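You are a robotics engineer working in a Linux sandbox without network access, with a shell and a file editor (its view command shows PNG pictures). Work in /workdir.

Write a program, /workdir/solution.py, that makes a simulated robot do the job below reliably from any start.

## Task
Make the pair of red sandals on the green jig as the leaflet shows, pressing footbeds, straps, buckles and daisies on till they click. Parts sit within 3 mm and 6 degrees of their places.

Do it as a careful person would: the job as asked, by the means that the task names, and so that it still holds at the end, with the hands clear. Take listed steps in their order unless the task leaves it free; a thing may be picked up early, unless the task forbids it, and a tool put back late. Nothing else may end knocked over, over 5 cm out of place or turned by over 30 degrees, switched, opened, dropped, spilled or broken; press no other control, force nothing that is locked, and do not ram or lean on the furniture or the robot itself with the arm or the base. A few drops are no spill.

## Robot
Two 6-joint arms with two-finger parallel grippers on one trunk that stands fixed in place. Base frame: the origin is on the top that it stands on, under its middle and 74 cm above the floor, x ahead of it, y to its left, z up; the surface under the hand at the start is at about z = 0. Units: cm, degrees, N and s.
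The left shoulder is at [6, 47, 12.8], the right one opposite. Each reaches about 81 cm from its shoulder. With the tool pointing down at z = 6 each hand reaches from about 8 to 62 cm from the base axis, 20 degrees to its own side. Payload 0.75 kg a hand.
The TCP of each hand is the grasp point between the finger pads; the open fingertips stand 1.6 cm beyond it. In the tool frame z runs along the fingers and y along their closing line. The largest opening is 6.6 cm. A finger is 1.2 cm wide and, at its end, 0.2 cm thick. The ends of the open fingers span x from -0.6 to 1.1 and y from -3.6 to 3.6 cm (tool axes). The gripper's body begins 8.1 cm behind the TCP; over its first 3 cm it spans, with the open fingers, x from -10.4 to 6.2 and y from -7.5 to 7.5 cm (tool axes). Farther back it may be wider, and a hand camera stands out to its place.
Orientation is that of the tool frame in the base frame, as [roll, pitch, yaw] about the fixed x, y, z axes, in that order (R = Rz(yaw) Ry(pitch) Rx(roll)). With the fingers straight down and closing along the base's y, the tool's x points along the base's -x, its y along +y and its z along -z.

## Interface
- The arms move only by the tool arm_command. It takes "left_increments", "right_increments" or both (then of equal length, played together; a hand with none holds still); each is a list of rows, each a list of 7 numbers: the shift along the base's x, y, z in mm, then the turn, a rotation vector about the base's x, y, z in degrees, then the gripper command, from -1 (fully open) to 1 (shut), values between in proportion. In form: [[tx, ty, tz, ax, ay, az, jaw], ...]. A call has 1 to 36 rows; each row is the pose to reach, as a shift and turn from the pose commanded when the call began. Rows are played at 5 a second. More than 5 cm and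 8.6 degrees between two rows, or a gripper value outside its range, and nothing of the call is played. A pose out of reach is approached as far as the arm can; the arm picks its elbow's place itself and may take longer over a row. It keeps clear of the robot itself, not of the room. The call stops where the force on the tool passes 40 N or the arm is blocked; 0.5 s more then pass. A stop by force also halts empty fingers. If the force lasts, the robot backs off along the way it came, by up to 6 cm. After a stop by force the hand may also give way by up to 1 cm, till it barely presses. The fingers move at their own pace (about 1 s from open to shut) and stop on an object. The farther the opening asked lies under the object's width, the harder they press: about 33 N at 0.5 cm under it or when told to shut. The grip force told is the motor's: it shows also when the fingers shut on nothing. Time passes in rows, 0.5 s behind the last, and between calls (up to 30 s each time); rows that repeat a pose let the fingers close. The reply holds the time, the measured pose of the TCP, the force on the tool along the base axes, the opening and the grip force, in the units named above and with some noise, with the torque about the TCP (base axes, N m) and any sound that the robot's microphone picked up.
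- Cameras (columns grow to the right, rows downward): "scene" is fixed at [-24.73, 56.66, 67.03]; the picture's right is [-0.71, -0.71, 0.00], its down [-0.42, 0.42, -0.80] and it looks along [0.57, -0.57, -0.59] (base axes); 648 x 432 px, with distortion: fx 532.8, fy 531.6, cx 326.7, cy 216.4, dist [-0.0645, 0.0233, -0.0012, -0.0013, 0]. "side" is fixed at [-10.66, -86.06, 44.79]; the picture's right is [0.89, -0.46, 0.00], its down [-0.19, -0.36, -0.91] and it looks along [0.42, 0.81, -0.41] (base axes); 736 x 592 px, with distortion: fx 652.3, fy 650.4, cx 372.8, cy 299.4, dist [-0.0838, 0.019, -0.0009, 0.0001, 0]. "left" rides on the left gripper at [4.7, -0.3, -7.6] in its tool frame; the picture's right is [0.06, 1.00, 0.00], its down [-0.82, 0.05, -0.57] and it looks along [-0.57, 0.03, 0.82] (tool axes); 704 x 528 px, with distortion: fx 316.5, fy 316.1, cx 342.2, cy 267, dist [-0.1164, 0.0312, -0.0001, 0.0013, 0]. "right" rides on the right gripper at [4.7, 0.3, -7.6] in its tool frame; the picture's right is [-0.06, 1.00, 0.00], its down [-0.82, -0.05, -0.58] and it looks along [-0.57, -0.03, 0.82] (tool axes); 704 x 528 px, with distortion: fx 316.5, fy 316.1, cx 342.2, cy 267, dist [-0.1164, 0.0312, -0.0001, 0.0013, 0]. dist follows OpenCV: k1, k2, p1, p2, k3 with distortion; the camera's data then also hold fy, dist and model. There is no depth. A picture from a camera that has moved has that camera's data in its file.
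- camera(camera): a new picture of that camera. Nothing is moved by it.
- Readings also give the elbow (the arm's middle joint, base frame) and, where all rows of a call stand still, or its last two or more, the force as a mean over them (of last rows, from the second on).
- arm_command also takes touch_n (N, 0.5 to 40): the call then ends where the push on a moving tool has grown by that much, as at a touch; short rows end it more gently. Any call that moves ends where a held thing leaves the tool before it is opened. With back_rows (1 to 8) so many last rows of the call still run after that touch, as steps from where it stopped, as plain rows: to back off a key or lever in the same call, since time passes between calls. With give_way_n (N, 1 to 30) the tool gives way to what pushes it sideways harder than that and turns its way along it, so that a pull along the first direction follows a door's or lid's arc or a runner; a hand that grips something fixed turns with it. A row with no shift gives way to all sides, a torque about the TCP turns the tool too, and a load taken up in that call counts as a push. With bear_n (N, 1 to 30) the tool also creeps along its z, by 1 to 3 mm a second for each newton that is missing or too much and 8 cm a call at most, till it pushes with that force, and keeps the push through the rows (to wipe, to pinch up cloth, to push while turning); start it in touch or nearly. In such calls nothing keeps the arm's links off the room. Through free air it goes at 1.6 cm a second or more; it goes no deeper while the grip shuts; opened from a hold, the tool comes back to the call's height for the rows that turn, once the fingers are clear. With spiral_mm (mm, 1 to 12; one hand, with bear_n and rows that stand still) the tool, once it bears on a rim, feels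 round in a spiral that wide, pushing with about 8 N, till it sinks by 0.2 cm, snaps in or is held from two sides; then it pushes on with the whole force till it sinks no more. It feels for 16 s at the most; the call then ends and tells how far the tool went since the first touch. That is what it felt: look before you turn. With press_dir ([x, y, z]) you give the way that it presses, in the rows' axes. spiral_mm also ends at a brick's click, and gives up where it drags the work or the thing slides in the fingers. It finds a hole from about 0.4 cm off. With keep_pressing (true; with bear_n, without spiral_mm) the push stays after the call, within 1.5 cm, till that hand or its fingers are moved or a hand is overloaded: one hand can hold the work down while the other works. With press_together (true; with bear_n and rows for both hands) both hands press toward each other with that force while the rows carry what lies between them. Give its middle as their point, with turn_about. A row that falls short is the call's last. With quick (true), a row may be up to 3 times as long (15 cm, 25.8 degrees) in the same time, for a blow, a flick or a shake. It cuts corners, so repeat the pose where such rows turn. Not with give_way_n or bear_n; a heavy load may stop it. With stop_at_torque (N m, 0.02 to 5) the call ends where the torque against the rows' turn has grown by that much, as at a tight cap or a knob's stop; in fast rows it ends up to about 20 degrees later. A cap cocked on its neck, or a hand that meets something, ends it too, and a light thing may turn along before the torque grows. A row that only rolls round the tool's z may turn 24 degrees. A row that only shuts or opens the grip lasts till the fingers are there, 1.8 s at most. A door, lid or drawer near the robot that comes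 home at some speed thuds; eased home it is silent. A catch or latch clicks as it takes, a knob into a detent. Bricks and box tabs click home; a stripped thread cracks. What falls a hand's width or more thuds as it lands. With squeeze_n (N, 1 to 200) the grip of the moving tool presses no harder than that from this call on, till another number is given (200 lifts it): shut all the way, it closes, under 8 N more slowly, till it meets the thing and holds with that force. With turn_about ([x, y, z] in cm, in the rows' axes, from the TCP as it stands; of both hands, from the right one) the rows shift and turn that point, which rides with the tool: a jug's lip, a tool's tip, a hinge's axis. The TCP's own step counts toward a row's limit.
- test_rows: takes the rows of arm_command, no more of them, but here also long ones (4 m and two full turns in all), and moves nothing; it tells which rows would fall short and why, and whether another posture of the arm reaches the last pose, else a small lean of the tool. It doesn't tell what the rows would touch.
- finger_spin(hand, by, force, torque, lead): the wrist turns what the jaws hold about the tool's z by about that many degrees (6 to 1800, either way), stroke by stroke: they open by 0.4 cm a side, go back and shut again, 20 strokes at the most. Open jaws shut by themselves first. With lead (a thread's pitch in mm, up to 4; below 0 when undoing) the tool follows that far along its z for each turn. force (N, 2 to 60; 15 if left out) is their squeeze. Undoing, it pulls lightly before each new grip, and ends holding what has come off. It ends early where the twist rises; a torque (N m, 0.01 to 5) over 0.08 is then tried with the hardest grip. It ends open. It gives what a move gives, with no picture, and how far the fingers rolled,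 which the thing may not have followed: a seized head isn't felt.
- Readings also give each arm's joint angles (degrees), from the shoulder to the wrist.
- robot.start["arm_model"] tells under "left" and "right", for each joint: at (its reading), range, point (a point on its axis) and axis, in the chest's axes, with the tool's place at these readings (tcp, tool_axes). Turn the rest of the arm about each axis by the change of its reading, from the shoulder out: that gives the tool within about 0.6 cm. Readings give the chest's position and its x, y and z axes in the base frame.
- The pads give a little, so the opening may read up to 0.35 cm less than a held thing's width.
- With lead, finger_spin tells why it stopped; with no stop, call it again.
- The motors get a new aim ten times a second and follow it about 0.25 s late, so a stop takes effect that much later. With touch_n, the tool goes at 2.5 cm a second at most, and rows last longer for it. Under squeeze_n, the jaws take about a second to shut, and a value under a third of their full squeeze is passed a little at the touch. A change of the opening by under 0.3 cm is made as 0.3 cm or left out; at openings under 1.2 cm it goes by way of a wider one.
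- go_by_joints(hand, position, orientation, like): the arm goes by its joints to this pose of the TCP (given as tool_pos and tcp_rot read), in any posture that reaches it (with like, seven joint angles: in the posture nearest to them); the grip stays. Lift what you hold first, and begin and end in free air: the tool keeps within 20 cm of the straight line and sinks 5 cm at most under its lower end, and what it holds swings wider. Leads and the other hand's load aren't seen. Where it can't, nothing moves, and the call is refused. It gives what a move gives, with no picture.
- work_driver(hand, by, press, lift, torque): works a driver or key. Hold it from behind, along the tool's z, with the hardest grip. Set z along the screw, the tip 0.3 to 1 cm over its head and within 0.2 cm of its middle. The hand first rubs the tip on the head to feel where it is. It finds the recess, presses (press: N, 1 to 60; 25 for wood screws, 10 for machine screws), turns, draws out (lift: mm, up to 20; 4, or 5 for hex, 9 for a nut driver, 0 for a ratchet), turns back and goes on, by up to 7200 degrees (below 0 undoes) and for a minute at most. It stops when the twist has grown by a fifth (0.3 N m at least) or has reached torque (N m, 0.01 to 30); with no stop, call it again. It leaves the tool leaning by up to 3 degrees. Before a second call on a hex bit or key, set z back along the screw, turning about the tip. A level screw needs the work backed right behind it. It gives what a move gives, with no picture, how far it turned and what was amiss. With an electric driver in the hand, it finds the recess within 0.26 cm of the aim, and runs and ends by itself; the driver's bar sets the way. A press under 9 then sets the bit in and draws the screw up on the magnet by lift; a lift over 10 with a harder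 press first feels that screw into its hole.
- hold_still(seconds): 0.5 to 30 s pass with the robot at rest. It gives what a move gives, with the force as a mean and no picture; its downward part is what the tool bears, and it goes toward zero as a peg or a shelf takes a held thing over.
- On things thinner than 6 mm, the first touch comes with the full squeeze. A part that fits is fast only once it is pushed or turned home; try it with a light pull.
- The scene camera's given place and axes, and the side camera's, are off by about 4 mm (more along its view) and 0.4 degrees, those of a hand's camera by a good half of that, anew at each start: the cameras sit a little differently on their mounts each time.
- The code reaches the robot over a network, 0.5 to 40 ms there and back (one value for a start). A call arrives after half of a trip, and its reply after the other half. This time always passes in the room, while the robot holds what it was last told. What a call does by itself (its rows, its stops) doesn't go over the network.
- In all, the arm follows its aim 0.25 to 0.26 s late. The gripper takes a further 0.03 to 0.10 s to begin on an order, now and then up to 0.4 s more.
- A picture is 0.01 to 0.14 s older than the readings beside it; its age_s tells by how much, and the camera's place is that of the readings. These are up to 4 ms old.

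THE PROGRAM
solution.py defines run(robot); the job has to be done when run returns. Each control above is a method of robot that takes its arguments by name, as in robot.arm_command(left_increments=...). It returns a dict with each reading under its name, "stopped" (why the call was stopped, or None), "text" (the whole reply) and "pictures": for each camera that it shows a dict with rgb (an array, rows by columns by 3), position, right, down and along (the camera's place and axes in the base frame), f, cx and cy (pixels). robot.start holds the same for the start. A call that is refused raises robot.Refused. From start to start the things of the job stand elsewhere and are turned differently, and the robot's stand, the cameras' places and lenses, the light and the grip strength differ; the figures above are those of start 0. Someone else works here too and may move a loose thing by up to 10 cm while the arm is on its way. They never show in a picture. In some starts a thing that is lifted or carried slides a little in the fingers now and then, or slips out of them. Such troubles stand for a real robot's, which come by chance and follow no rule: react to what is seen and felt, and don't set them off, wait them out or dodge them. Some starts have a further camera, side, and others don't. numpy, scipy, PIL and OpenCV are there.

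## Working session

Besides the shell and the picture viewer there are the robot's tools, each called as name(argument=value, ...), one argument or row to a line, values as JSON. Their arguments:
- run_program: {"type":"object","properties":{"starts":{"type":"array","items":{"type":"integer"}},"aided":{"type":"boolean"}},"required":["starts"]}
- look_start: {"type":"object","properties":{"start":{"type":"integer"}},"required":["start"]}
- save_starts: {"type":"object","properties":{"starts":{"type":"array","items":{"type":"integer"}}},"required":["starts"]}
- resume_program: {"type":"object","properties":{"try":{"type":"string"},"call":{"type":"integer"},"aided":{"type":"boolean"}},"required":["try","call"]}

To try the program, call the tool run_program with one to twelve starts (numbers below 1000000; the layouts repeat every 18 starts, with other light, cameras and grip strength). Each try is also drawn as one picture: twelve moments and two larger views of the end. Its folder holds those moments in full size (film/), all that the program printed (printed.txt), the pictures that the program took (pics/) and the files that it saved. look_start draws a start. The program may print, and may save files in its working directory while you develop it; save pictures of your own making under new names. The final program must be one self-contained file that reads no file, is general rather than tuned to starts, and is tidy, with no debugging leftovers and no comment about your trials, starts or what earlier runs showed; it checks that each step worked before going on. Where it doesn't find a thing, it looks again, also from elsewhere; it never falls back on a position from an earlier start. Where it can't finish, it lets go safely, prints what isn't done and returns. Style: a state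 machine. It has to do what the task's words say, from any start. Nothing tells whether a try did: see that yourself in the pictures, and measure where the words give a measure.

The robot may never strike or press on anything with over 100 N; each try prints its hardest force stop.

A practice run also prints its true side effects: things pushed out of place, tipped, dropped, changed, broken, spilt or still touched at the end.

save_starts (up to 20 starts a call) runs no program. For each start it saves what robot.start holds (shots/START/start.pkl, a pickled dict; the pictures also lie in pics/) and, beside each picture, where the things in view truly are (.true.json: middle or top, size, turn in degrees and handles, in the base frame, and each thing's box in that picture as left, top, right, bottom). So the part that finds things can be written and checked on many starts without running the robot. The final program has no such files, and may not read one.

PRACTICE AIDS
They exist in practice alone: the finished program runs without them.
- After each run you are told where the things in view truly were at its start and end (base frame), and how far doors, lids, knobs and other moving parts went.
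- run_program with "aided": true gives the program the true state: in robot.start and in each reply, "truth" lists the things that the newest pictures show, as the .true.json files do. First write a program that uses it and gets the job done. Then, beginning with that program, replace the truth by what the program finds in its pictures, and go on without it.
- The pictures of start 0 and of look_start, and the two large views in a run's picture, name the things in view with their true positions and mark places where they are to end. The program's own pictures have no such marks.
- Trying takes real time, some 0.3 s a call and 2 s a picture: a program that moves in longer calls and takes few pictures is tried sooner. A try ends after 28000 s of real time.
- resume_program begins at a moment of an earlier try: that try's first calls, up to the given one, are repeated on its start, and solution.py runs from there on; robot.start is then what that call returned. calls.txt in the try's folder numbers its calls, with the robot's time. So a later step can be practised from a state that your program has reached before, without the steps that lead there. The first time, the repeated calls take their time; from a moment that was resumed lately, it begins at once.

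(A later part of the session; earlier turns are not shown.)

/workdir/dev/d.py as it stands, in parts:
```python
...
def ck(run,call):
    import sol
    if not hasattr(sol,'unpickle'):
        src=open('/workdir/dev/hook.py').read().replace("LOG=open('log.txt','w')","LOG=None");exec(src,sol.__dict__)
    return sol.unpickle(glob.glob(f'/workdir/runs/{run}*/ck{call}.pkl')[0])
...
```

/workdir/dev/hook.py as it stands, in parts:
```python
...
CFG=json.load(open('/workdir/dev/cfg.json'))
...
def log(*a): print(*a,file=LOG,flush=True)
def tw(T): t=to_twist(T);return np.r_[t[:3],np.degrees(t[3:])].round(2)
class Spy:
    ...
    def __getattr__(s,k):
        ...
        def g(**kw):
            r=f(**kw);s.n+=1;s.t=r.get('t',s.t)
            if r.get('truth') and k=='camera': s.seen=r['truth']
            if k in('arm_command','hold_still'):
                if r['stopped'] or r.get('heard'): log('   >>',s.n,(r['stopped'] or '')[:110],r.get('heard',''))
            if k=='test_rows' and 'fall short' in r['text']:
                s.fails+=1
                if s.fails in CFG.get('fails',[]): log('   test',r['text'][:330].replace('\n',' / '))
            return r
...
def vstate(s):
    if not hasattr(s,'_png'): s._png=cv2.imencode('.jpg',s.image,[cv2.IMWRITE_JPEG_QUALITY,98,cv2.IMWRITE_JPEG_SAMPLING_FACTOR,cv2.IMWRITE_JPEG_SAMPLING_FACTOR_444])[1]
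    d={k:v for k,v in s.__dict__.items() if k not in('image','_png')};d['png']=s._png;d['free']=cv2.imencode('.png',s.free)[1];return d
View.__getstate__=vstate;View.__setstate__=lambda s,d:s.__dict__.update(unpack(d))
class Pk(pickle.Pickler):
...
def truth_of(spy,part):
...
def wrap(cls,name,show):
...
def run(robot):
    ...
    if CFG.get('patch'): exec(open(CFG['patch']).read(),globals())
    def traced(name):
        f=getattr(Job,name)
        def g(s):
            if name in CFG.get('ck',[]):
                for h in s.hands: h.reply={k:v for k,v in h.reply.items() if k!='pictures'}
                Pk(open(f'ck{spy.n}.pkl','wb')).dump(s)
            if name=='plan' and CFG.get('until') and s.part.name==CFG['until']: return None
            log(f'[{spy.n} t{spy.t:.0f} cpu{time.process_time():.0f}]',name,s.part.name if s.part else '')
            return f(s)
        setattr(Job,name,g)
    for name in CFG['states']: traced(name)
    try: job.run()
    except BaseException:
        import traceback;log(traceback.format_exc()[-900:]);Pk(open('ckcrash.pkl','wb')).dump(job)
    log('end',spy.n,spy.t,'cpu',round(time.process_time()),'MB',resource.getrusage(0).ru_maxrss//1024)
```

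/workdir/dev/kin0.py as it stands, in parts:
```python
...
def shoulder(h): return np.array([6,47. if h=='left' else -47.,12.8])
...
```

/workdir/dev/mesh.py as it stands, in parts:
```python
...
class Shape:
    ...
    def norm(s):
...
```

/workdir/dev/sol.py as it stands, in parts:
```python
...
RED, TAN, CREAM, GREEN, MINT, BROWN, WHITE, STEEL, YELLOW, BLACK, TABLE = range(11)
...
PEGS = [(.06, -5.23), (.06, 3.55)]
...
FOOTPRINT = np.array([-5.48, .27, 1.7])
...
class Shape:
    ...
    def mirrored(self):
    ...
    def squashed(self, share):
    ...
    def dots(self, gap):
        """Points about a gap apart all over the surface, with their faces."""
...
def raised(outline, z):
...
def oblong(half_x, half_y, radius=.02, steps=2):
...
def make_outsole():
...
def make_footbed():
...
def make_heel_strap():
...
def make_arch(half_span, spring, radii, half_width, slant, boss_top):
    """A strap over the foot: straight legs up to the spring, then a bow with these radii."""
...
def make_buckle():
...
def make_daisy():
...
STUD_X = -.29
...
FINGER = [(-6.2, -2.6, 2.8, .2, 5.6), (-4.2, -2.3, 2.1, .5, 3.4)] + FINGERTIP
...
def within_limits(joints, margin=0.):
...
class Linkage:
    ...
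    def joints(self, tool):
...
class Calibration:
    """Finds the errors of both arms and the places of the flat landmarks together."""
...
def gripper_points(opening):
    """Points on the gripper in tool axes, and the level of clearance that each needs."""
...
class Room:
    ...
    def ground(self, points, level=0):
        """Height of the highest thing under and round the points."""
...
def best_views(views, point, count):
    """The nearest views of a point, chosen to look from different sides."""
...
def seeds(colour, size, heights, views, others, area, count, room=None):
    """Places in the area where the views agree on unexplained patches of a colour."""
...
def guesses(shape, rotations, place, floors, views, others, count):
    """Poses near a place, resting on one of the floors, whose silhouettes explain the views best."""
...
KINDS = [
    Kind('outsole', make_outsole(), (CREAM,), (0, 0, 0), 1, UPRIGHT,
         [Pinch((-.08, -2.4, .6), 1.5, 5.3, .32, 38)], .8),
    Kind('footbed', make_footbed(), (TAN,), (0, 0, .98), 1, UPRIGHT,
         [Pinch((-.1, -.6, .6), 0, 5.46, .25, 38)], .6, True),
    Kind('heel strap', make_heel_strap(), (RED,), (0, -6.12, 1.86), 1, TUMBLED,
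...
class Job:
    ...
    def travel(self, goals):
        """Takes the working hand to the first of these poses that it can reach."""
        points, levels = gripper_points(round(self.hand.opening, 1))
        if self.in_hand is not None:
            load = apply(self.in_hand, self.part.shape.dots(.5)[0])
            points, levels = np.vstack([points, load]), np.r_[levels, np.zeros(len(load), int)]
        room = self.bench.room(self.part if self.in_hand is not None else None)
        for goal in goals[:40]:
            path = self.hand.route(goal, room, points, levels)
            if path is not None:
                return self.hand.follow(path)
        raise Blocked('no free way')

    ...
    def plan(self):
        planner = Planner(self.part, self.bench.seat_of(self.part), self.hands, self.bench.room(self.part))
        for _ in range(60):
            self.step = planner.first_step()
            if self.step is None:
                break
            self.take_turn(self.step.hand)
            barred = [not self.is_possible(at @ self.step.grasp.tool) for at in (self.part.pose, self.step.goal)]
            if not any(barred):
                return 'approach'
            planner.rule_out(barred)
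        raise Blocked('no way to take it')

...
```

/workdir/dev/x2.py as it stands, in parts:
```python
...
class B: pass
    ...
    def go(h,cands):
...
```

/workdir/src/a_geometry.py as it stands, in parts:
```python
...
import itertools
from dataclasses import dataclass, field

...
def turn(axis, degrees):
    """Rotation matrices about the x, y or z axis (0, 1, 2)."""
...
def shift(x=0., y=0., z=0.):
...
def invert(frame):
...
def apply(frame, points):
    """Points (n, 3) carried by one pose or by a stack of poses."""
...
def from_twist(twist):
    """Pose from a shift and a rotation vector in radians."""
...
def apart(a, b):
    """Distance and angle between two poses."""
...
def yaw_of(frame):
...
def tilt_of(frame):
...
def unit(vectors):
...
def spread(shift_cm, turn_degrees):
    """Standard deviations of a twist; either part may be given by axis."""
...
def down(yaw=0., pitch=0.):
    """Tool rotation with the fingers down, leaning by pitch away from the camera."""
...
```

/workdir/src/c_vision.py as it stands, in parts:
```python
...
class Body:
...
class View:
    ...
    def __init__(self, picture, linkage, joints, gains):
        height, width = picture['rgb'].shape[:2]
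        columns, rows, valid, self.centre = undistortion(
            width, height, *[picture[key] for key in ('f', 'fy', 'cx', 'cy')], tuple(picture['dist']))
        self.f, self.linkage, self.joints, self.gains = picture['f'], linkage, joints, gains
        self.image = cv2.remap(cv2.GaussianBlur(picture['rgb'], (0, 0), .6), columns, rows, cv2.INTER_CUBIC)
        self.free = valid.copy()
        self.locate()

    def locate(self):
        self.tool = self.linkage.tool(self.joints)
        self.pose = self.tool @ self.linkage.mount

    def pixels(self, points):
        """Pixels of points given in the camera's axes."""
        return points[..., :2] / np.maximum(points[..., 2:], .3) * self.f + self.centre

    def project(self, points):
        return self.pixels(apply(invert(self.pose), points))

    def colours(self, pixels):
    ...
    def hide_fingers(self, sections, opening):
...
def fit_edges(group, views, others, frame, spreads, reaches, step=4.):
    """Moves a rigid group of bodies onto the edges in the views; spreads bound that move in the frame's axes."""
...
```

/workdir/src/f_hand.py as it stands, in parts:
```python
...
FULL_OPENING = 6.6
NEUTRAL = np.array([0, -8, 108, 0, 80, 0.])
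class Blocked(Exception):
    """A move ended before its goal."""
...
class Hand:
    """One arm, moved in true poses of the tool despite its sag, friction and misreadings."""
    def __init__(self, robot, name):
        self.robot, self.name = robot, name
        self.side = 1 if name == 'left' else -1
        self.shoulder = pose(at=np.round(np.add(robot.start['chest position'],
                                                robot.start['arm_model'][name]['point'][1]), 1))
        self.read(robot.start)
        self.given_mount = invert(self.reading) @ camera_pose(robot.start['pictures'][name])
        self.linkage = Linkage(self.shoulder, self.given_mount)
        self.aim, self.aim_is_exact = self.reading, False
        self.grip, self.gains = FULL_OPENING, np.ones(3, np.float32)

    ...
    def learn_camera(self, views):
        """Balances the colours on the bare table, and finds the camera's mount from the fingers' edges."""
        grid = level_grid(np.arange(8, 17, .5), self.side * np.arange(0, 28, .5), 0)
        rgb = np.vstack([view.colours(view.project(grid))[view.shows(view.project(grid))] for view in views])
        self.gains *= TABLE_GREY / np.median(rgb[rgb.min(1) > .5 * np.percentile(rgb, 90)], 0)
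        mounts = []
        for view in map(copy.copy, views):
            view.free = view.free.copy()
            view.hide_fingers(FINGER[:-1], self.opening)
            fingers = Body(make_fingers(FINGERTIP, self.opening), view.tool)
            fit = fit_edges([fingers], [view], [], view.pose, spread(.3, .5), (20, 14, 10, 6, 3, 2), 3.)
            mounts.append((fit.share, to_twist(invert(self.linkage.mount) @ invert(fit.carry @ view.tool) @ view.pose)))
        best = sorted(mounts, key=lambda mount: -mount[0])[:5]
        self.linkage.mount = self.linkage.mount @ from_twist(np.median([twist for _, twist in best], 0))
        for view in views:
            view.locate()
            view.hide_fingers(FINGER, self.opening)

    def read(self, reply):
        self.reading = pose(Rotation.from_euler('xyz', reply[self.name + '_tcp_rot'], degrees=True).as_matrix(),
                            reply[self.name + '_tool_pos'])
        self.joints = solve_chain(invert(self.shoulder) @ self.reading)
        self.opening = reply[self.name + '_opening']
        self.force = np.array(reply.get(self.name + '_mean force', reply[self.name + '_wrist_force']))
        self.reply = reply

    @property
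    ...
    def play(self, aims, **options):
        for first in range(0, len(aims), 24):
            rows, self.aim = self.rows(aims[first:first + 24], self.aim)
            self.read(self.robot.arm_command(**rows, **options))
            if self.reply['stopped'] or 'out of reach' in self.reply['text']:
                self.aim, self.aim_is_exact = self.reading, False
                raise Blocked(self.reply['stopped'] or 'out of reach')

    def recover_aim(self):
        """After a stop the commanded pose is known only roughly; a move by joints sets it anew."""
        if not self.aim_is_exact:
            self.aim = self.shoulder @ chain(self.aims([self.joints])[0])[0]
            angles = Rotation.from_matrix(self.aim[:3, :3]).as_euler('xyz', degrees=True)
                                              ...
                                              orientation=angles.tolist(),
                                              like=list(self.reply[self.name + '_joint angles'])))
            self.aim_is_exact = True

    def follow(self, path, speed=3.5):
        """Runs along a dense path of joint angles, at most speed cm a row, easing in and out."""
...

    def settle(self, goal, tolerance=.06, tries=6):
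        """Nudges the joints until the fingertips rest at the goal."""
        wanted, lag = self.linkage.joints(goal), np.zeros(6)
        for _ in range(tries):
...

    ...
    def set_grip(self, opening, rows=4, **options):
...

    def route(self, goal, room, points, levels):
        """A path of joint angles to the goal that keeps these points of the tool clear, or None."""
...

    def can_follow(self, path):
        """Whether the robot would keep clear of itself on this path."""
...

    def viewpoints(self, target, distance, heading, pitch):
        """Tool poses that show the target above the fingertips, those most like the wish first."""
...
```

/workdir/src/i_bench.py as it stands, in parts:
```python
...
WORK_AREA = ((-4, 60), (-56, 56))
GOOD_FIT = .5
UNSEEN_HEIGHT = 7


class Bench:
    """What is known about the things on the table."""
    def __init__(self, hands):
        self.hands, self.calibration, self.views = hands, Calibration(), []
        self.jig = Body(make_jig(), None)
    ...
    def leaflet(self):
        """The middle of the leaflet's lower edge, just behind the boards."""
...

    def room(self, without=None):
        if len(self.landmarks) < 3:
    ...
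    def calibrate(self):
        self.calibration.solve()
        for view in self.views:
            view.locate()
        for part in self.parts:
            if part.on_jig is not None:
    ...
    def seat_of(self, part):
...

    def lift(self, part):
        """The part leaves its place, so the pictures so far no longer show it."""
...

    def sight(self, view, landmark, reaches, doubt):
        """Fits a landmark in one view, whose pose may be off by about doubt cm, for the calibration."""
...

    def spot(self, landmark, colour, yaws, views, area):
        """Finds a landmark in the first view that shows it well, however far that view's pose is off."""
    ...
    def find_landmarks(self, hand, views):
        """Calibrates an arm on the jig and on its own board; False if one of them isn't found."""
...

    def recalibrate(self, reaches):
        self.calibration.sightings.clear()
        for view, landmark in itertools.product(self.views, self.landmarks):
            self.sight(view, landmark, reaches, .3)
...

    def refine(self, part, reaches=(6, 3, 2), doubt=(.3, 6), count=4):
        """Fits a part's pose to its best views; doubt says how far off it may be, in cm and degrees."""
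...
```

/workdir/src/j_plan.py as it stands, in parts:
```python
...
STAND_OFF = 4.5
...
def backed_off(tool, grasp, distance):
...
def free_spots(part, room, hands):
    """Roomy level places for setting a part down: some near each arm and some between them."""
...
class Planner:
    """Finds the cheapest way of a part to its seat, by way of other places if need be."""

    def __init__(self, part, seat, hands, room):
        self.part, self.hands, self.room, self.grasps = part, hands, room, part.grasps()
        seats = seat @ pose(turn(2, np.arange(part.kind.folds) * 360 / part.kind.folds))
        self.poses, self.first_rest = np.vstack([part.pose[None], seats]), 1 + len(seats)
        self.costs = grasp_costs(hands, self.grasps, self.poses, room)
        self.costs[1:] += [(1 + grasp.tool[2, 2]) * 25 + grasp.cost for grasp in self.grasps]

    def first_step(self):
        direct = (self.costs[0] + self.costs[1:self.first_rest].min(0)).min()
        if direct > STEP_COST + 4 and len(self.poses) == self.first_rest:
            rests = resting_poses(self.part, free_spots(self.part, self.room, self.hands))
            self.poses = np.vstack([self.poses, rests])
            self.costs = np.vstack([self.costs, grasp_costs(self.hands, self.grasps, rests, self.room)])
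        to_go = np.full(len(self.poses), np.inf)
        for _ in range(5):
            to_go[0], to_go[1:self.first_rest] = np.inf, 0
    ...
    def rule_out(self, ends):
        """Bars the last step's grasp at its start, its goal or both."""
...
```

View /workdir/tmp/a.png

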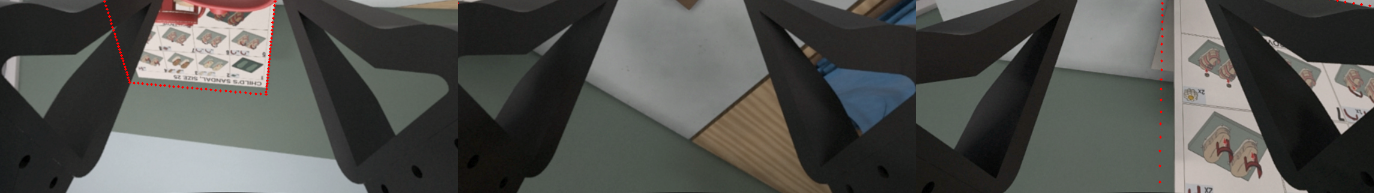

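```bash
cd /workdir && cat > src/h_parts.py <<'EOF'
# ---------------------------------------------------------------- parts

PAD_MIDDLE, TIP = .3, 1.6  # x and z of the fingertips' middle in the tool's axes
LEANS = np.arange(-172.5, 181, 7.5)
FROM_ABOVE, FROM_THE_EDGES = LEANS[abs(LEANS) <= 38], LEANS[abs(abs(LEANS) - 90) <= 30]


@dataclass
class Pinch:
    """A place where a left part can be taken, with the fingers leaning round the closing line."""
    point: tuple
    across: np.ndarray  # turns x into the closing line
    width: float
    depth: float  # of the fingertips beyond the point
    leans: np.ndarray
    cost: float = 0.
    funnel: float = 0.  # how much the way in and out bends towards the part's z


@dataclass
class Grasp:
    tool: np.ndarray  # in the part's axes
    way_out: np.ndarray  # in the tool's axes
    width: float
    cost: float

    @property
    def gap(self):
        return min(round(self.width + 1.2, 1), FULL_OPENING)


@dataclass(eq=False)
class Kind:
    name: str
    shape: Shape
    colours: tuple  # what to look for
    seat: tuple  # its place on the left outsole
    lead_in: float  # how far above its seat it first meets the sandal
    leans: list  # turns about x and y in which it may be found
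    pinches: list
    folds: int = 1  # how many turns about z look the same
    soft: bool = False  # it gives in the grip


def band_pinches(points):
    """Pinches of an arch's band from its edges, at points given by x, z and the slope of the band's normal."""
    return [Pinch((x, 0, z), turn(1, -slope), .4, .2, FROM_THE_EDGES, 5) for x, z, slope in points]


ACROSS, ALONG = turn(2, 0), turn(2, 90)
UPRIGHT, FLAT = [(0, 0)], [(0, 0), (90, 0), (-90, 0), (112, 0), (-112, 0)]
TUMBLED = [(0, 0), (90, 0), (-90, 0), (0, 90), (0, -90), (180, 0)]
OUTSOLE, FOOTBED, *_ = KINDS = [
    Kind('outsole', make_outsole(), (CREAM,), (0, 0, 0), .8, UPRIGHT,
         [Pinch((-.11, -.7, .6), ACROSS, 5.6, .32, FROM_ABOVE), Pinch((-.07, -3, .6), ACROSS, 5.2, .32, FROM_ABOVE, 5)],
         soft=True),
    Kind('footbed', make_footbed(), (TAN,), (0, 0, 1), .6, UPRIGHT,
         [Pinch((-.1, -.6, .6), ACROSS, 5.46, .25, FROM_ABOVE), Pinch((-.08, -2.75, 1.1), ACROSS, 5.05, .6, FROM_ABOVE, 8)],
         soft=True),
    Kind('heel strap', make_heel_strap(), (RED,), (0, -6.15, 1.66), .9, TUMBLED,
         [Pinch((0, 1.4, 3.5), ACROSS, 5.2, .7, LEANS), Pinch((0, -2.03, 3.8), ALONG, .4, .6, LEANS, 6)]
         + [Pinch((x, 1.5, 3.8), ACROSS, .4, .5, LEANS, 7) for x in (-2.4, 2.4)]),
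    Kind('instep strap', make_arch(2.535, 1.3, [2.62, 2.92, 3.24, 3.22, 2.95, 2.82, 2.75, 2.68, 2.58], 1.1, .21, 4.83),
         (RED,), (-.08, -.52, 1.7), .9, FLAT,
         [Pinch((0, 0, 1.7), ACROSS, 5.4, .45, LEANS, 0, .8), Pinch((STUD_X, 0, 4.2), ALONG, 2.2, .9, FROM_ABOVE, 3)]
         + band_pinches([(2.535, 1.1, 0), (-2.535, 1.1, 0), (2.2, 3.3, 25), (-2, 3.1, 143)])),
    Kind('toe strap', make_arch(3.02, 1.2, [3.06, 3.02, 2.69, 2.34, 2.14, 2.15, 2.32, 2.63, 2.96], .8, .25, 3.81),
         (RED,), (.04, 3.63, 1.7), .9, FLAT,
         [Pinch((0, 0, 1.5), ACROSS, 6.4, .34, LEANS, 5, .8), Pinch((0, 0, 3.3), ALONG, 1.6, .9, FROM_ABOVE)]
         + band_pinches([(3.02, 1, 0), (-3.02, 1, 0), (1.7, 3.3, 78), (-1.6, 3, 116)])),
    Kind('buckle', make_buckle(), (RED, STEEL), (-.08 + STUD_X, -.52, 6.55), .5,
         [(0, 0), (30, 0), (0, 30), (22, 22), (22, -22), (90, 0), (0, 90), (180, 0)],
         [Pinch((0, 0, .4), ALONG, 1.9, .15, LEANS), Pinch((0, 0, .4), ACROSS, 2.4, .15, LEANS, .5)], folds=2),
    Kind('daisy', make_daisy(), (YELLOW, WHITE), (.04 + STUD_X, 3.63, 5.53), .6,
         [(0, 0), (35, 0), (60, 0), (90, 0), (180, 0)],
         [Pinch((0, 0, .38), turn(2, yaw), 1.9, .13, LEANS) for yaw in (22.5, 67.5, 112.5, 157.5)], folds=8),
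]


class Part(Body):
    def __init__(self, kind, side):
        super().__init__(kind.shape if side > 0 else kind.shape.mirrored(), None)
        self.kind, self.side = kind, side
        self.name = ('left ' if side > 0 else 'right ') + kind.name
        self.seat = shift(*np.multiply(kind.seat, (side, 1, 1)))
        self.on_jig = None  # its pose on the jig, once it is seated

    def rotations(self):
        """The ways it may lie, for a search."""
        leans = np.array([turn(0, x) @ turn(1, y) for x, y in self.kind.leans])
        return (turn(2, np.arange(0, 360, 12))[:, None] @ leans).reshape(-1, 3, 3)

    def grasps(self):
        out, mirror = [], np.diag([self.side, 1, 1])
        for pinch, flip in itertools.product(self.kind.pinches, (-90, 90)):
            for lean in pinch.leans:
                depth = pinch.depth - .25 * abs(np.sin(np.radians(2 * lean))) * (pinch.depth < .35)
                tool = (pose(mirror @ pinch.across @ mirror @ down(flip, lean), mirror @ pinch.point)
                        @ shift(-PAD_MIDDLE, 0, depth - TIP))
                out.append(Grasp(tool, unit(pinch.funnel * tool[2, :3] - (0, 0, 1)), pinch.width, pinch.cost))
        return out
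EOF
python - <<'EOF'
s=open('/workdir/src/j_plan.py').read()
s=s.replace('''    def __init__(self, part, seat, hands, room):
        self.part, self.hands, self.room, self.grasps = part, hands, room, part.grasps()
''','''    def __init__(self, part, seat, hands, room, under_way=None):
        self.part, self.hands, self.room = part, hands, room
        self.grasps = part.grasps() + ([under_way.grasp] if under_way else [])
''').replace('''for grasp in self.grasps]

    def first''','''for grasp in self.grasps]
        if under_way:
            self.costs[0] = np.inf
            self.costs[0, hands.index(under_way.hand), -1] = 0

    def bar_seats(self):
        """The part has to be set down and taken anew before it goes to its seat."""
        self.costs[1:self.first_rest, :, -1] = np.inf

    def first''')
open('/workdir/src/j_plan.py','w').write(s)

s=open('/workdir/src/f_hand.py').read()
a=s.index("    def route(");b=s.index("    def can_follow")
s=s[:a]+'''    def detour(self, goal, shares):
        """Joint angles to the goal, rising by these shares towards the neutral posture after and before the ends."""
        ends = np.array([self.joints, self.linkage.joints(goal)])
        neutral = np.where([True, False, False, False, False, True], ends, NEUTRAL)
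        knots = [ends[0], *(ends + np.c_[list(shares)] * (neutral - ends)), ends[1]]
        return np.vstack([np.linspace(a, b, 1 + int(abs(b - a).max() / 1.5), endpoint=False)
                          for a, b in itertools.pairwise(knots)] + [ends[1]])

    def route(self, goal, room, points, levels):
        """A path of joint angles to the goal that keeps these points of the tool clear, or None."""
        if not within_limits(self.linkage.joints(goal), -3) or not room.roominess(goal[None], points, levels)[0]:
            return None
        refusals = 0
        for shares in sorted(itertools.product((0, .25, .55, 1), repeat=2), key=sum):
            path = self.detour(goal, shares)
            poses = self.linkage.tool(path)
            travelled = np.r_[0, np.cumsum(apart(poses[:-1], poses[1:])[0])]
            from_ends = np.minimum(travelled, travelled[-1] - travelled)
            roominess = room.roominess(poses, points, levels, np.minimum(.3 * from_ends, 2.5))
            if (roominess >= np.digitize(from_ends, [1, 3, 6]))[travelled > 1].all() and min(shares) >= refusals / 2:
                if self.can_follow(path[::-4][::-1]):
                    return path
                refusals += 1
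        return None

'''+s[b:]
s=s.replace('''        self.reply = reply
''','''        self.elbowroom = reply[self.name + '_joint angles']
        self.snapped = self.snapped or 'snap' in reply.get('heard', '')
'''.replace("self.elbowroom","self.posture"))
s=s.replace("        self.read(robot.start)\n","        self.snapped = False\n        self.read(robot.start)\n")
s=s.replace('''            self.read(self.robot.arm_command(**rows, **options))
            if self.reply['stopped'] or 'out of reach' in self.reply['text']:
                self.aim, self.aim_is_exact = self.reading, False
                raise Blocked(self.reply['stopped'] or 'out of reach')''','''            reply = self.robot.arm_command(**rows, **options)
            self.read(reply)
            if reply['stopped'] or 'out of reach' in reply['text']:
                self.aim, self.aim_is_exact = self.reading, False
                raise Blocked(reply['stopped'] or 'out of reach')''')
s=s.replace("like=list(self.reply[self.name + '_joint angles'])","like=list(self.posture)")
s=s.replace("tolerance=.06, tries=6","tolerance=.07, tries=5")
open('/workdir/src/f_hand.py','w').write(s)

s=open('/workdir/src/i_bench.py').read()
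a=s.index("    def lift(self");b=s.index("    def sight(self")
s=s[:a]+'''    def fit_sandal(self, side, views, doubt):
        """Slides and turns a sandal on the jig to where the views show it."""
        sandal = self.sandal(side)
        fit = fit_edges(sandal, views, self.bodies, sandal[0].pose, spread((doubt, doubt, .002), (.01, .01, 8 * doubt)),
                        (8, 5, 3, 2))
        for part in sandal:
            part.pose = fit.carry @ part.pose
            part.on_jig = invert(self.jig.pose) @ part.pose
        return fit

'''+s[b:]
s=s.replace('''        for view in self.views:
            view.locate()
''','')
s=s.replace("self.hands, self.calibration, self.views = hands, Calibration(), []","self.hands, self.calibration = hands, Calibration()")
s=s.replace('''    def recalibrate(self, reaches):''','''    def recalibrate(self, views, reaches):''').replace("itertools.product(self.views, self.landmarks)","itertools.product(views, self.landmarks)")
a=s.index("    def refine(self")
s=s[:a]+'''    def refine(self, part, views, reaches=(6, 3, 2), doubt=(.3, 6)):
        """Fits a part's pose to the views; doubt says how far off it may be, in cm and degrees."""
        fit = fit_edges([part], views, self.bodies, shift(*part.middle), spread(*doubt), reaches,
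                        min(4., 1.5 * part.shape.radius))
        part.pose = fit.carry @ part.pose
        return fit

    def measure(self, part, views):
        """Like refine, but takes a part to lie flat unless the pictures speak against it."""
        free, leaning = self.refine(part, views), part.pose
        up = unit(part.pose[2, :3] * (abs(part.pose[2, :3]) == abs(part.pose[2, :3]).max()))
        if up @ part.pose[2, :3] > np.cos(np.radians(14)):
            middle = shift(*part.middle)
            part.pose = middle @ from_twist(np.r_[0, 0, 0, np.cross(part.pose[:3, :3] @ up, (0, 0, 1))]) @ invert(
                middle) @ part.pose
            flat = self.refine(part, views, (8, 4, 3, 2), (.2, (.2, .2, 4)))
            if flat.share > free.share - .04:
                return flat
        part.pose = leaning
        return free

    def find(self, part, views, area):
        """Searches these views for a part, within the area; it has no pose afterwards if it isn't there."""
        expected, part.pose = [] if part.pose is None else [part.pose], None
        others, room, size = self.bodies, self.room(), part.shape.radius
        for colour in part.kind.colours:
            trials = []
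            for place in seeds(colour, size, np.arange(.6, min(5, 3 * size), .7), views, others, area, 8, room):
                grounds = room.ground(raised(place + oblong(size / 2, size / 2, size / 3), 0)).round(1)
                floors = np.percentile(grounds, [0, 50, 100], method='nearest').clip(0, np.median(grounds) + .9)
                trials += guesses(part.shape, part.rotations(), place, np.unique(floors),
                                  best_views(views, np.r_[place, 2], 5), others, 6)
            fits = []
            for part.pose in expected + [guess for _, guess in sorted(trials, key=lambda trial: -trial[0])[:14]]:
                fit = self.refine(part, best_views(views, part.middle, 5), (12, 8, 5, 3, 2), (.5, 12))
                fits.append((fit.share - UPSIDE_DOWN_DOUBT * (part.pose[2, 2] < -.7), part.pose))
            share, part.pose = max(fits, key=lambda fit: fit[0], default=(0, None))
            if share > GOOD_FIT:
                return self.measure(part, best_views(views, part.middle, 5))
        part.pose = None
        return None
'''
s=s.replace("UNSEEN_HEIGHT = 7\n","UPSIDE_DOWN_DOUBT = .12\nUNSEEN_HEIGHT = 7\n")
open('/workdir/src/i_bench.py','w').write(s)

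s=open('/workdir/src/c_vision.py').read()
s=s.replace('''        self.free = valid.copy()
        self.locate()

    def locate(self):
        self.tool = self.linkage.tool(self.joints)
        self.pose = self.tool @ self.linkage.mount
''','''        self.free = valid.copy()
        self.located = None, None

    @property
    def tool(self):
        """Where the tool was, by the newest calibration."""
        if self.located[0] is not self.linkage.errors:
            self.located = self.linkage.errors, self.linkage.tool(self.joints)
        return self.located[1]

    @property
    def pose(self):
        return self.tool @ self.linkage.mount
''')
open('/workdir/src/c_vision.py','w').write(s)
s=open('/workdir/src/f_hand.py').read()
s=s.replace('''        for view in views:
            view.locate()
            view.hide_fingers(FINGER, self.opening)
''','''        self.linkage.errors = np.zeros(18)
        for view in views:
            view.hide_fingers(FINGER, self.opening)
''').replace("        self.linkage.errors = np.zeros(18)\n","")
open('/workdir/src/f_hand.py','w').write(s)
EOF
cat > src/k_job.py <<'EOF'
# ---------------------------------------------------------------- the job

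# Where a hand looks for things: x, y to its own side, distance, heading to its own side, pitch.
SURVEY = [(32, 0, 30, -55, 0), (32, 3, 28, 0, -10), (22, 6, 25, -100, 0), (28, 20, 30, -130, 0),
          (14, 26, 30, -110, -10), (8, 26, 30, -60, -15), (24, 32, 26, -80, -10), (24, 40, 30, 0, -20),
          (38, 38, 30, 35, -15), (42, 36, 26, -60, -5), (44, 22, 30, -10, -5), (28, 22, 25, 20, -5)]
IN_HAND = spread((.2, .05, .12), (2, 6, 2))
NUDGES = [(0, 0), (0, 0), (.16, 0), (-.16, 0), (0, .16), (0, -.16)]  # in the tool's axes, try after try
PRESSES = (4, 8, 12, 16, 20, 24, 28)
MOST_FORCE = 32
PATIENCE = 8  # setbacks with one part


class Setback(Exception):
    """A step didn't work; the job goes on from the state that is named."""

    def __init__(self, why, state):
        super().__init__(why)
        self.state = state


class Job:
    """The state machine: each state is a method that returns the next one."""

    def __init__(self, robot):
        self.robot = robot
        self.hands = [Hand(robot, name) for name in ('left', 'right')]
        self.bench = Bench(self.hands)
        self.hand = None  # the working arm; the other one is parked
        self.part = self.step = None
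        self.views = []  # close-ups of the part as it lies
        self.in_hand = None  # its pose in the tool's axes while it is held
        self.setbacks = self.tries = 0
        self.state = self.survey

    def run(self):
        while self.state:
            try:
                self.state = self.state()
            except (Setback, Blocked, self.robot.Refused) as trouble:
                print(f'{self.part.name if self.part else "survey"}: {trouble}')
                self.setbacks += 1
                if self.setbacks > PATIENCE + 3:
                    break
                self.state = self.give_up if self.setbacks > PATIENCE else getattr(trouble, 'state', self.recover)
        missing = [part.name for part in self.bench.parts if part.on_jig is None]
        print('Not done: ' + ', '.join(missing) if missing else 'Both sandals are made.')

    # ---- moving and looking

    def travel(self, goals):
        """Takes the working hand to the first of these poses that it can reach."""
        points, levels = gripper_points(round(self.hand.grip or self.hand.opening, 1))
        if self.in_hand is not None:
            load = apply(self.in_hand, self.part.shape.dots(.5)[0])
            points, levels = np.vstack([points, load]), np.r_[levels, np.zeros(len(load), int)]
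        room = self.bench.room(None if self.in_hand is None else self.part)
        for goal in goals[:60]:
            path = self.hand.route(goal, room, points, levels)
            if path is not None:
                return self.hand.follow(path)
        raise Blocked('no free way')

    def park(self):
        self.travel([pose(down(), (31, 45 * self.hand.side, 20))])

    def take_turn(self, hand):
        if self.hand not in (hand, None):
            self.park()
        self.hand = hand

    def nearest_hand(self, point):
        return min(self.hands, key=lambda hand: np.linalg.norm(hand.shoulder[:3, 3] - point))

    def look(self):
        """A picture of the working hand, which also improves the calibration."""
        view = self.hand.view()
        view.hide_fingers(FINGER, self.hand.opening)
        self.follow_load(view)
        self.bench.learn_from(view)
        self.follow_load(view)
        return view

    def follow_load(self, view):
        if self.in_hand is not None:
            self.part.pose = view.tool @ self.in_hand

    def look_round(self, point, distance, headings, pitch):
        """Pictures of a point, from headings counted from the arm's own direction to it."""
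        self.take_turn(self.nearest_hand(point))
        self.hand.grip = FULL_OPENING
        ahead = np.degrees(np.arctan2(*(point - self.hand.shoulder[:3, 3])[1::-1]))
        views = []
        for heading in headings:
            self.travel(self.hand.viewpoints(point, distance, ahead + heading, pitch))
            views.append(self.look())
        return views

    def sweep(self, hand, take_picture):
        """Pictures of the hand's half of the table; each sweep looks from other sides."""
        self.take_turn(hand)
        hand.grip, views = FULL_OPENING, []
        for x, y, distance, heading, pitch in SURVEY:
            self.travel(hand.viewpoints(np.array([x, y * hand.side, 1]), distance,
                                        heading * hand.side + 25 * (self.setbacks % 3) * (-1) ** self.setbacks, pitch))
            views.append(take_picture())
        return views

    def measure_load(self):
        """Looks how the part sits in the fingers, where it may have slid or swung."""
        if abs(self.hand.opening - self.step.grasp.width) > (1.2 if self.part.kind.soft else .33):
            raise Setback('it is not properly between the fingers', self.recover)
        view, part = self.look(), self.part
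        shape = part.shape.squashed(min(1, self.hand.opening / self.step.grasp.width)) if part.kind.soft else part.shape
        others = [body for body in self.bench.bodies if body is not part]
        pads = view.tool @ shift(PAD_MIDDLE, 0, TIP - .4)
        fits = []
        for swing, slide in [(0, 0), *itertools.product((0, -12, 12, -25, 25, -40, 40, -55, 55), (0, .5))]:
            guess = pads @ pose(turn(1, swing), (0, 0, slide)) @ invert(pads) @ part.pose
            fit = fit_edges([Body(shape, guess)], [view], others, pads, IN_HAND * (2.5 if fits else 1),
                            (14, 9, 5, 3, 2), min(4., 2 * shape.radius))
            fits.append((fit.share - .04 * bool(fits), fit.carry @ guess))
            if fits[0][0] > .72:
                break
        share, seen = max(fits, key=lambda fit: fit[0])
        self.load_share = share, len(fits)
        if share < .42:
            raise Setback('it is not seen in the fingers', self.recover)
        part.pose, self.in_hand = seen, invert(view.tool) @ seen
        return view

    def load_has_shifted(self):
        distance, angle = apart(invert(self.in_hand), self.step.grasp.tool)
        return distance > .6 or angle > 7

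    def choose_step(self, planner):
        """Takes the planner's best step that keeps the robot clear of itself."""
        for _ in range(40):
            step = planner.first_step()
            if step is None:
                break
            self.take_turn(step.hand)
            barred = [self.in_hand is None and not self.can_reach(self.part.pose, step.grasp),
                      not self.can_reach(step.goal, step.grasp)]
            if not any(barred):
                self.step = step
                return True
            planner.rule_out(barred)
        return False

    def can_reach(self, place, grasp):
        tool = place @ grasp.tool
        path = self.hand.detour(backed_off(tool, grasp, STAND_OFF), (1, 1))[::-6][::-1]
        return self.hand.can_follow(np.vstack([path, self.hand.linkage.joints(tool)]))

    def planner(self, under_way=None):
        return Planner(self.part, self.bench.seat_of(self.part), self.hands, self.bench.room(self.part), under_way)

    def release(self):
        self.part.pose, self.in_hand = self.hand.tool @ self.in_hand, None
        self.hand.set_grip(self.step.grasp.gap)
        self.hand.slide(backed_off(self.hand.tool, self.step.grasp, STAND_OFF), .7)

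    def press_until_snap(self, contact):
        """Presses harder and harder; gives up where the tool stays too high or sinks too far."""
        hand, before = self.hand, 0
        for force in PRESSES:
            hand.push(contact, np.r_[np.linspace(before, force, 2), force, force])
            height, before = hand.tool[2, 3] - contact[2, 3], force
            if hand.snapped or hand.force[2] > MOST_FORCE or height < -.7 or (height > .45 and force > 10):
                break
        hand.push(contact, np.array([before / 2, 0, 0, 0]))

    # ---- states

    def survey(self):
        """Calibrates both arms on the jig and the boards, and finds the parts."""
        self.bench = Bench(self.hands)
        for hand in self.hands:
            hand.recover_aim()
        self.hand = self.hand or self.hands[1]
        views = {hand: self.sweep(hand, hand.view) for hand in self.hands}
        for hand in self.hands:
            hand.learn_camera(views[hand])
            if not self.bench.find_landmarks(hand, views[hand]):
                raise Setback('the jig or a board is not found', self.survey)
        for reaches in ((10, 6, 3), (4, 2)):
            self.bench.recalibrate(sum(views.values(), []), reaches)
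        for part in self.bench.parts:
            self.bench.find(part, views[self.hands[part.side < 0]], self.bench.half(part.side))
        return self.choose

    def choose(self):
        """The next part in the leaflet's order."""
        self.part = next((part for part in self.bench.parts if part.on_jig is None), None)
        self.setbacks = 0
        if self.part is None:
            return self.finish
        return self.search if self.part.pose is None else self.examine

    def examine(self):
        """Measures from close by how the part lies."""
        self.last_place = self.part.middle
        self.views = self.look_round(self.last_place, 14 + self.part.shape.radius, (55, -55), 12)
        if not self.bench.find(self.part, self.views, self.last_place[:2, None] + (-4, 4)):
            raise Setback('it is not where it was', self.search_near)
        return self.plan

    def search_near(self):
        views = self.look_round(self.last_place * (1, 1, 0), 30, (-100, -30, 30, 100), -5)
        found = self.bench.find(self.part, views, self.last_place[:2, None] + (-14, 14))
        return self.examine if found else self.search

    def search(self):
        for side in (self.part.side, -self.part.side):
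            if self.bench.find(self.part, self.sweep(self.hands[side < 0], self.look), self.bench.half(side, 6)):
                return self.examine
        self.setbacks += 2
        raise Setback('it is not found', self.search)

    def plan(self):
        if not self.choose_step(self.planner()):
            raise Setback('no way to take it', self.examine)
        return self.approach

    def approach(self):
        """Goes to stand before the part, and checks that it is still there."""
        grasp, part = self.step.grasp, self.part
        self.hand.grip = grasp.gap
        self.travel([backed_off(part.pose @ grasp.tool, grasp, STAND_OFF)])
        view, planned = self.look(), part.pose
        check = self.bench.refine(part, [view], (10, 6, 3, 2), (.12, 2))
        distance, angle = apart(planned, part.pose)
        self.approach_check = check.share, check.count, distance, angle
        part.pose = planned
        if check.count > 20 and (check.share < .35 or distance > .5 or angle > 10):
            raise Setback('it has been moved', self.examine)
        self.bench.measure(part, self.views + [view, view])
        return self.pick

    def pick(self):
        hand, grasp, part = self.hand, self.step.grasp, self.part
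        for distance, speed, tolerance in ((2, 1, .12), (0, .4, .1)):
            goal = backed_off(part.pose @ grasp.tool, grasp, distance)
            hand.slide(goal, speed)
            hand.settle(goal, tolerance)
        self.in_hand = invert(hand.tool) @ part.pose
        hand.set_grip(0, 7, squeeze_n=10 if part.kind.soft else 200)
        hand.slide(shift(z=STAND_OFF) @ hand.tool, .8)
        self.measure_load()
        self.tries = 0
        return self.carry

    def carry(self):
        """Brings the part above its goal; a part that has shifted in the fingers may need another goal."""
        if self.load_has_shifted() or self.tries >= len(NUDGES):
            self.step.grasp = replace(self.step.grasp, tool=invert(self.in_hand))
            planner = self.planner(self.step)
            if self.tries:
                planner.bar_seats()
            if not self.choose_step(planner):
                raise Setback('no place for it as it is held', self.recover)
            self.tries = 0
        self.travel([shift(z=STAND_OFF) @ self.step.goal @ invert(self.in_hand)])
        view = self.measure_load()
        if self.load_has_shifted():
            raise Setback('it has shifted in the fingers', self.carry)
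        if self.step.seats and self.part.kind is not OUTSOLE:
            self.bench.fit_sandal(self.part.side, [view], .06)
        return self.seat if self.step.seats else self.set_down

    def set_down(self):
        goal = self.step.goal @ invert(self.in_hand)
        self.hand.slide(shift(z=.8) @ goal)
        self.hand.slide(goal, .25)
        self.hand.settle(goal, .08)
        self.release()
        return self.examine

    def seat(self):
        """Lines the part up just above its seat, lowers it and presses it on."""
        hand, part = self.hand, self.part
        hover = shift(z=part.kind.lead_in + .35)
        hand.slide(hover @ self.seat_pose() @ invert(self.in_hand), .7)
        view = self.measure_load()
        if part.kind is not OUTSOLE:
            self.bench.fit_sandal(part.side, [view], .06)
        contact = self.seat_pose() @ invert(self.in_hand)
        contact[:2, 3] += contact[:2, :2] @ NUDGES[self.tries]
        hand.slide(hover @ contact, .3)
        hand.settle(hover @ contact)
        hand.snapped = False
        hand.slide(contact, .2)
        if part.kind.soft:
            hand.push(contact, np.array([2, 2, 2, 0, 0]))
            is_home = hand.tool[2, 3] - contact[2, 3] < .4
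        else:
            self.press_until_snap(contact)
            is_home = hand.snapped
        if is_home:
            self.release()
            return self.press if part.kind is FOOTBED and not hand.snapped else self.inspect
        self.tries += 1
        hand.slide(shift(z=STAND_OFF) @ hand.tool, .5)
        self.measure_load()
        return self.carry

    def seat_pose(self):
        """The part's seat as last measured, in the symmetric turn that was planned."""
        seat, fold = self.bench.seat_of(self.part), 360 / self.part.kind.folds
        return seat @ pose(turn(2, fold * round(yaw_of(invert(seat) @ self.step.goal) / fold)))

    def press(self):
        """The footbed is too soft to be pressed on by its sides, so the shut fingertips press its top."""
        hand, part = self.hand, self.part
        self.bench.refine(part, [self.look()], (10, 6, 3, 2), (.2, 3))
        distance, angle = apart(self.seat_pose(), part.pose)
        if distance > .5 or angle > 4:
            raise Setback('it does not lie on its pegs', self.examine)
        hand.set_grip(0, 6, squeeze_n=200)
        rotation = hand.tool[:3, :3]
        for y in (-.8, *np.array(PEGS)[:, 1]):
            contact = pose(rotation, apply(self.seat_pose(), np.array([[0, y, 1.8]]))[0]) @ shift(-PAD_MIDDLE, 0, -TIP)
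            hand.slide(shift(z=1.5) @ contact)
            hand.slide(contact, .25)
            self.press_until_snap(contact)
            hand.slide(shift(z=1.5) @ contact)
            if hand.snapped:
                break
        hand.slide(shift(z=STAND_OFF) @ contact)
        if not hand.snapped:
            raise Setback('it has not clicked', self.examine)
        return self.inspect

    def inspect(self):
        """Checks that the part sits in its place, and measures the sandal anew."""
        part, seat = self.part, self.seat_pose()
        part.pose = seat
        views = self.look_round(part.middle, 12 + part.shape.radius, (55, -55), 10)
        fit = self.bench.refine(part, views)
        self.inspected = fit.share, invert(seat) @ part.pose
        distance, angle = apart(seat, part.pose)
        if fit.share < .4 or distance > (.26 if part.kind is OUTSOLE else .5) or angle > 25 / part.shape.radius:
            raise Setback('it does not sit in its place', self.examine)
        part.pose = seat
        part.on_jig = invert(self.bench.jig.pose) @ seat
        self.bench.fit_sandal(part.side, views, .3)
        return self.choose

    def recover(self):
        """After a stop: gets clear, and lays down whatever is still held."""
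        hand = self.hand
        hand.slide(shift(z=3) @ hand.tool, .7)
        hand.recover_aim()
        if self.part is None:
            return self.survey
        if self.in_hand is not None and hand.opening > .12:
            self.part.pose = hand.tool @ self.in_hand
            return self.lay_down
        if self.in_hand is not None:
            self.part.pose, self.in_hand = hand.tool @ self.in_hand, None
            self.last_place, self.part.pose = self.part.middle, None
            return self.search_near
        return self.search if self.part.pose is None else self.examine

    def lay_down(self):
        """Lowers a badly held part onto a free spot until it touches, and lets go."""
        hand, part = self.hand, self.part
        spots = sorted(free_spots(part, self.bench.room(part), [hand]),
                       key=lambda spot: np.linalg.norm(spot - part.middle))
        goals = []
        for spot in spots:
            for tool in hand.upright_poses():
                corners = apply(tool @ self.in_hand, part.shape.corners)
                under = np.r_[corners[:, :2].mean(0), min(corners[:, 2].min(), tool[2, 3] - TIP - .1)]
                goals.append(shift(*spot - under + (0, 0, 3)) @ tool)
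        self.travel(goals)
        hand.slide(shift(z=-2.9) @ hand.tool, .25)
        self.release()
        return self.examine

    def finish(self):
        self.park()

    def give_up(self):
        self.hand.recover_aim()
        if self.in_hand is not None:
            self.lay_down()
        self.park()


def run(robot):
    Job(robot).run()
EOF
python - <<'EOF'
s=open('/workdir/src/a_geometry.py').read()
s=s.replace("from dataclasses import dataclass, field","from dataclasses import dataclass, replace")
open('/workdir/src/a_geometry.py','w').write(s)
s=open('/workdir/src/f_hand.py').read()
s+='''
    def upright_poses(self):
        """The tool's pose with the fingers straight down, turned as little as possible first."""
        return pose(down(yaw_of(self.tool) + 180 + np.array([0, 45, -45, 90, -90, 180])), self.tool[:3, 3])
'''
open('/workdir/src/f_hand.py','w').write(s)
s=open('/workdir/src/i_bench.py').read()
s=s.replace('''    def room(self''','''    def half(self, side, overlap=-8):
        """The area on one side of the table's middle, reaching over it by the overlap."""
        return WORK_AREA[0], sorted((self.leaflet()[1] - overlap * side, WORK_AREA[1][side > 0]))

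    def room(self''')
s=s.replace('''    def spot(self''','''    def learn_from(self, view):
        for landmark in self.landmarks:
            self.sight(view, landmark, (8, 4, 2), .3)
        self.calibrate()

    def spot(self''')
open('/workdir/src/i_bench.py','w').write(s)

s=open('/workdir/dev/hook.py').read()
a=s.index("    def traced(name)")
s=s[:a]+'''    def traced(name):
        f=getattr(Job,name)
        def g(s):
            if name in CFG.get('ck',[]): Pk(open(f'ck{spy.n}.pkl','wb')).dump(s)
            if name=='examine' and CFG.get('until') and s.part.name==CFG['until']: return None
            if name in CFG['states']: log(f'[{spy.n}]',name,s.part.name if s.part else '')
            try: return f(s)
            except Exception as e:
                log(f'!! [{spy.n}] {name} {s.part and s.part.name}: {type(e).__name__} {str(e)[:100]}')
                if not os.path.exists(f'ck{spy.n}.pkl'): Pk(open(f'ckfail{spy.n}.pkl','wb')).dump(s)
                raise
        g.__name__=name;setattr(Job,name,g)
    for name in 'survey choose examine search_near search plan approach pick carry set_down seat press inspect recover lay_down finish give_up'.split(): traced(name)
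    job.state=getattr(job,job.state.__name__)
    try: job.run()
    except BaseException:
        import traceback;log(traceback.format_exc()[-700:]);Pk(open('ckcrash.pkl','wb')).dump(job)
    log('end',spy.n,spy.t,'cpu',round(time.process_time()),'MB',resource.getrusage(0).ru_maxrss//1024,'missing',[p.name for p in job.bench.parts if p.on_jig is None])
'''
s=s.replace("if r['stopped'] or r.get('heard'):","if r['stopped'] or r.get('heard','snap')!='snap':").replace("(r['stopped'] or '')[:110]","(r['stopped'] or '')[:130]")
s=s.replace("d={k:v for k,v in s.__dict__.items() if k not in('image','_png')}","d={k:v for k,v in s.__dict__.items() if k not in('image','_png')}")
open('/workdir/dev/hook.py','w').write(s)
open('/workdir/dev/patch1.py','w').write('''
def ml(s,r): s.last_view=r;return f"{s.load_share[0]:.2f}/{s.load_share[1]} {tw(s.in_hand@s.step.grasp.tool)} o{s.hand.opening}"
wrap(Job,'measure_load',ml)
def lk(s,r):
    s.recent=(getattr(s,'recent',[])+[r])[-3:]
wrap(Job,'look',lk)
wrap(Job,'examine',lambda s,r:f"{s.bench.refine(copy.copy(s.part),s.views,(2,)).share:.2f} "+truth_of(s.spy,s.part))
wrap(Job,'approach',lambda s,r:np.round(s.approach_check,2))
wrap(Job,'inspect',lambda s,r:f"{s.inspected[0]:.2f} {tw(s.inspected[1])} sandal {tw(shift(*-FOOTPRINT*(s.part.side,1,1))@s.bench.sandal(s.part.side)[0].on_jig)[[0,1,5]]} "+truth_of(s.spy,s.part))
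wrap(Job,'choose_step',lambda s,r,p:r and f"{s.step.hand.name} w{s.step.grasp.width} tilt {180-tilt_of(s.part.pose@s.step.grasp.tool):.0f}>{180-tilt_of(s.step.goal@s.step.grasp.tool):.0f} {s.step.seats or s.step.goal[:3,3]}")
def push(h,contact,forces,f=Hand.push):
    if forces[0]==0 or forces[0]==2 and len(forces)==5: h.trace=[(h.tool-contact)[:3,3].round(2)]
    f(h,contact,forces)
    if forces[-1]>0: h.trace.append(f"{forces[-1]:.0f}:{h.force[2]:.0f}/{(h.tool-contact)[2,3]:.2f}")
    else: log('   push',*h.trace,(h.tool-contact)[:3,3].round(2),'SNAP' if h.snapped else '-')
Hand.push=push
''')
EOF
sed -i 's/s.bench.refine(copy.copy(s.part),s.views,(2,)).share/fit_edges([s.part],s.views,s.bench.bodies,s.part.pose,spread(.01,.01),(2,)).share/' dev/patch1.py
python go.py 'states=["examine"]' 'ck=["examine","plan","carry","seat","set_down","inspect"]' 'fails=[]'; (for i in $(seq 200); do sleep 10; echo $(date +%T) $(ps -eo rss,cmd | grep -c "m robot_lin[k]") $(free -m | awk '/Mem/{print $3}'); done > tmp/ps.txt 2>&1 &)
```

```text
dry run ok: go_by_joints
```

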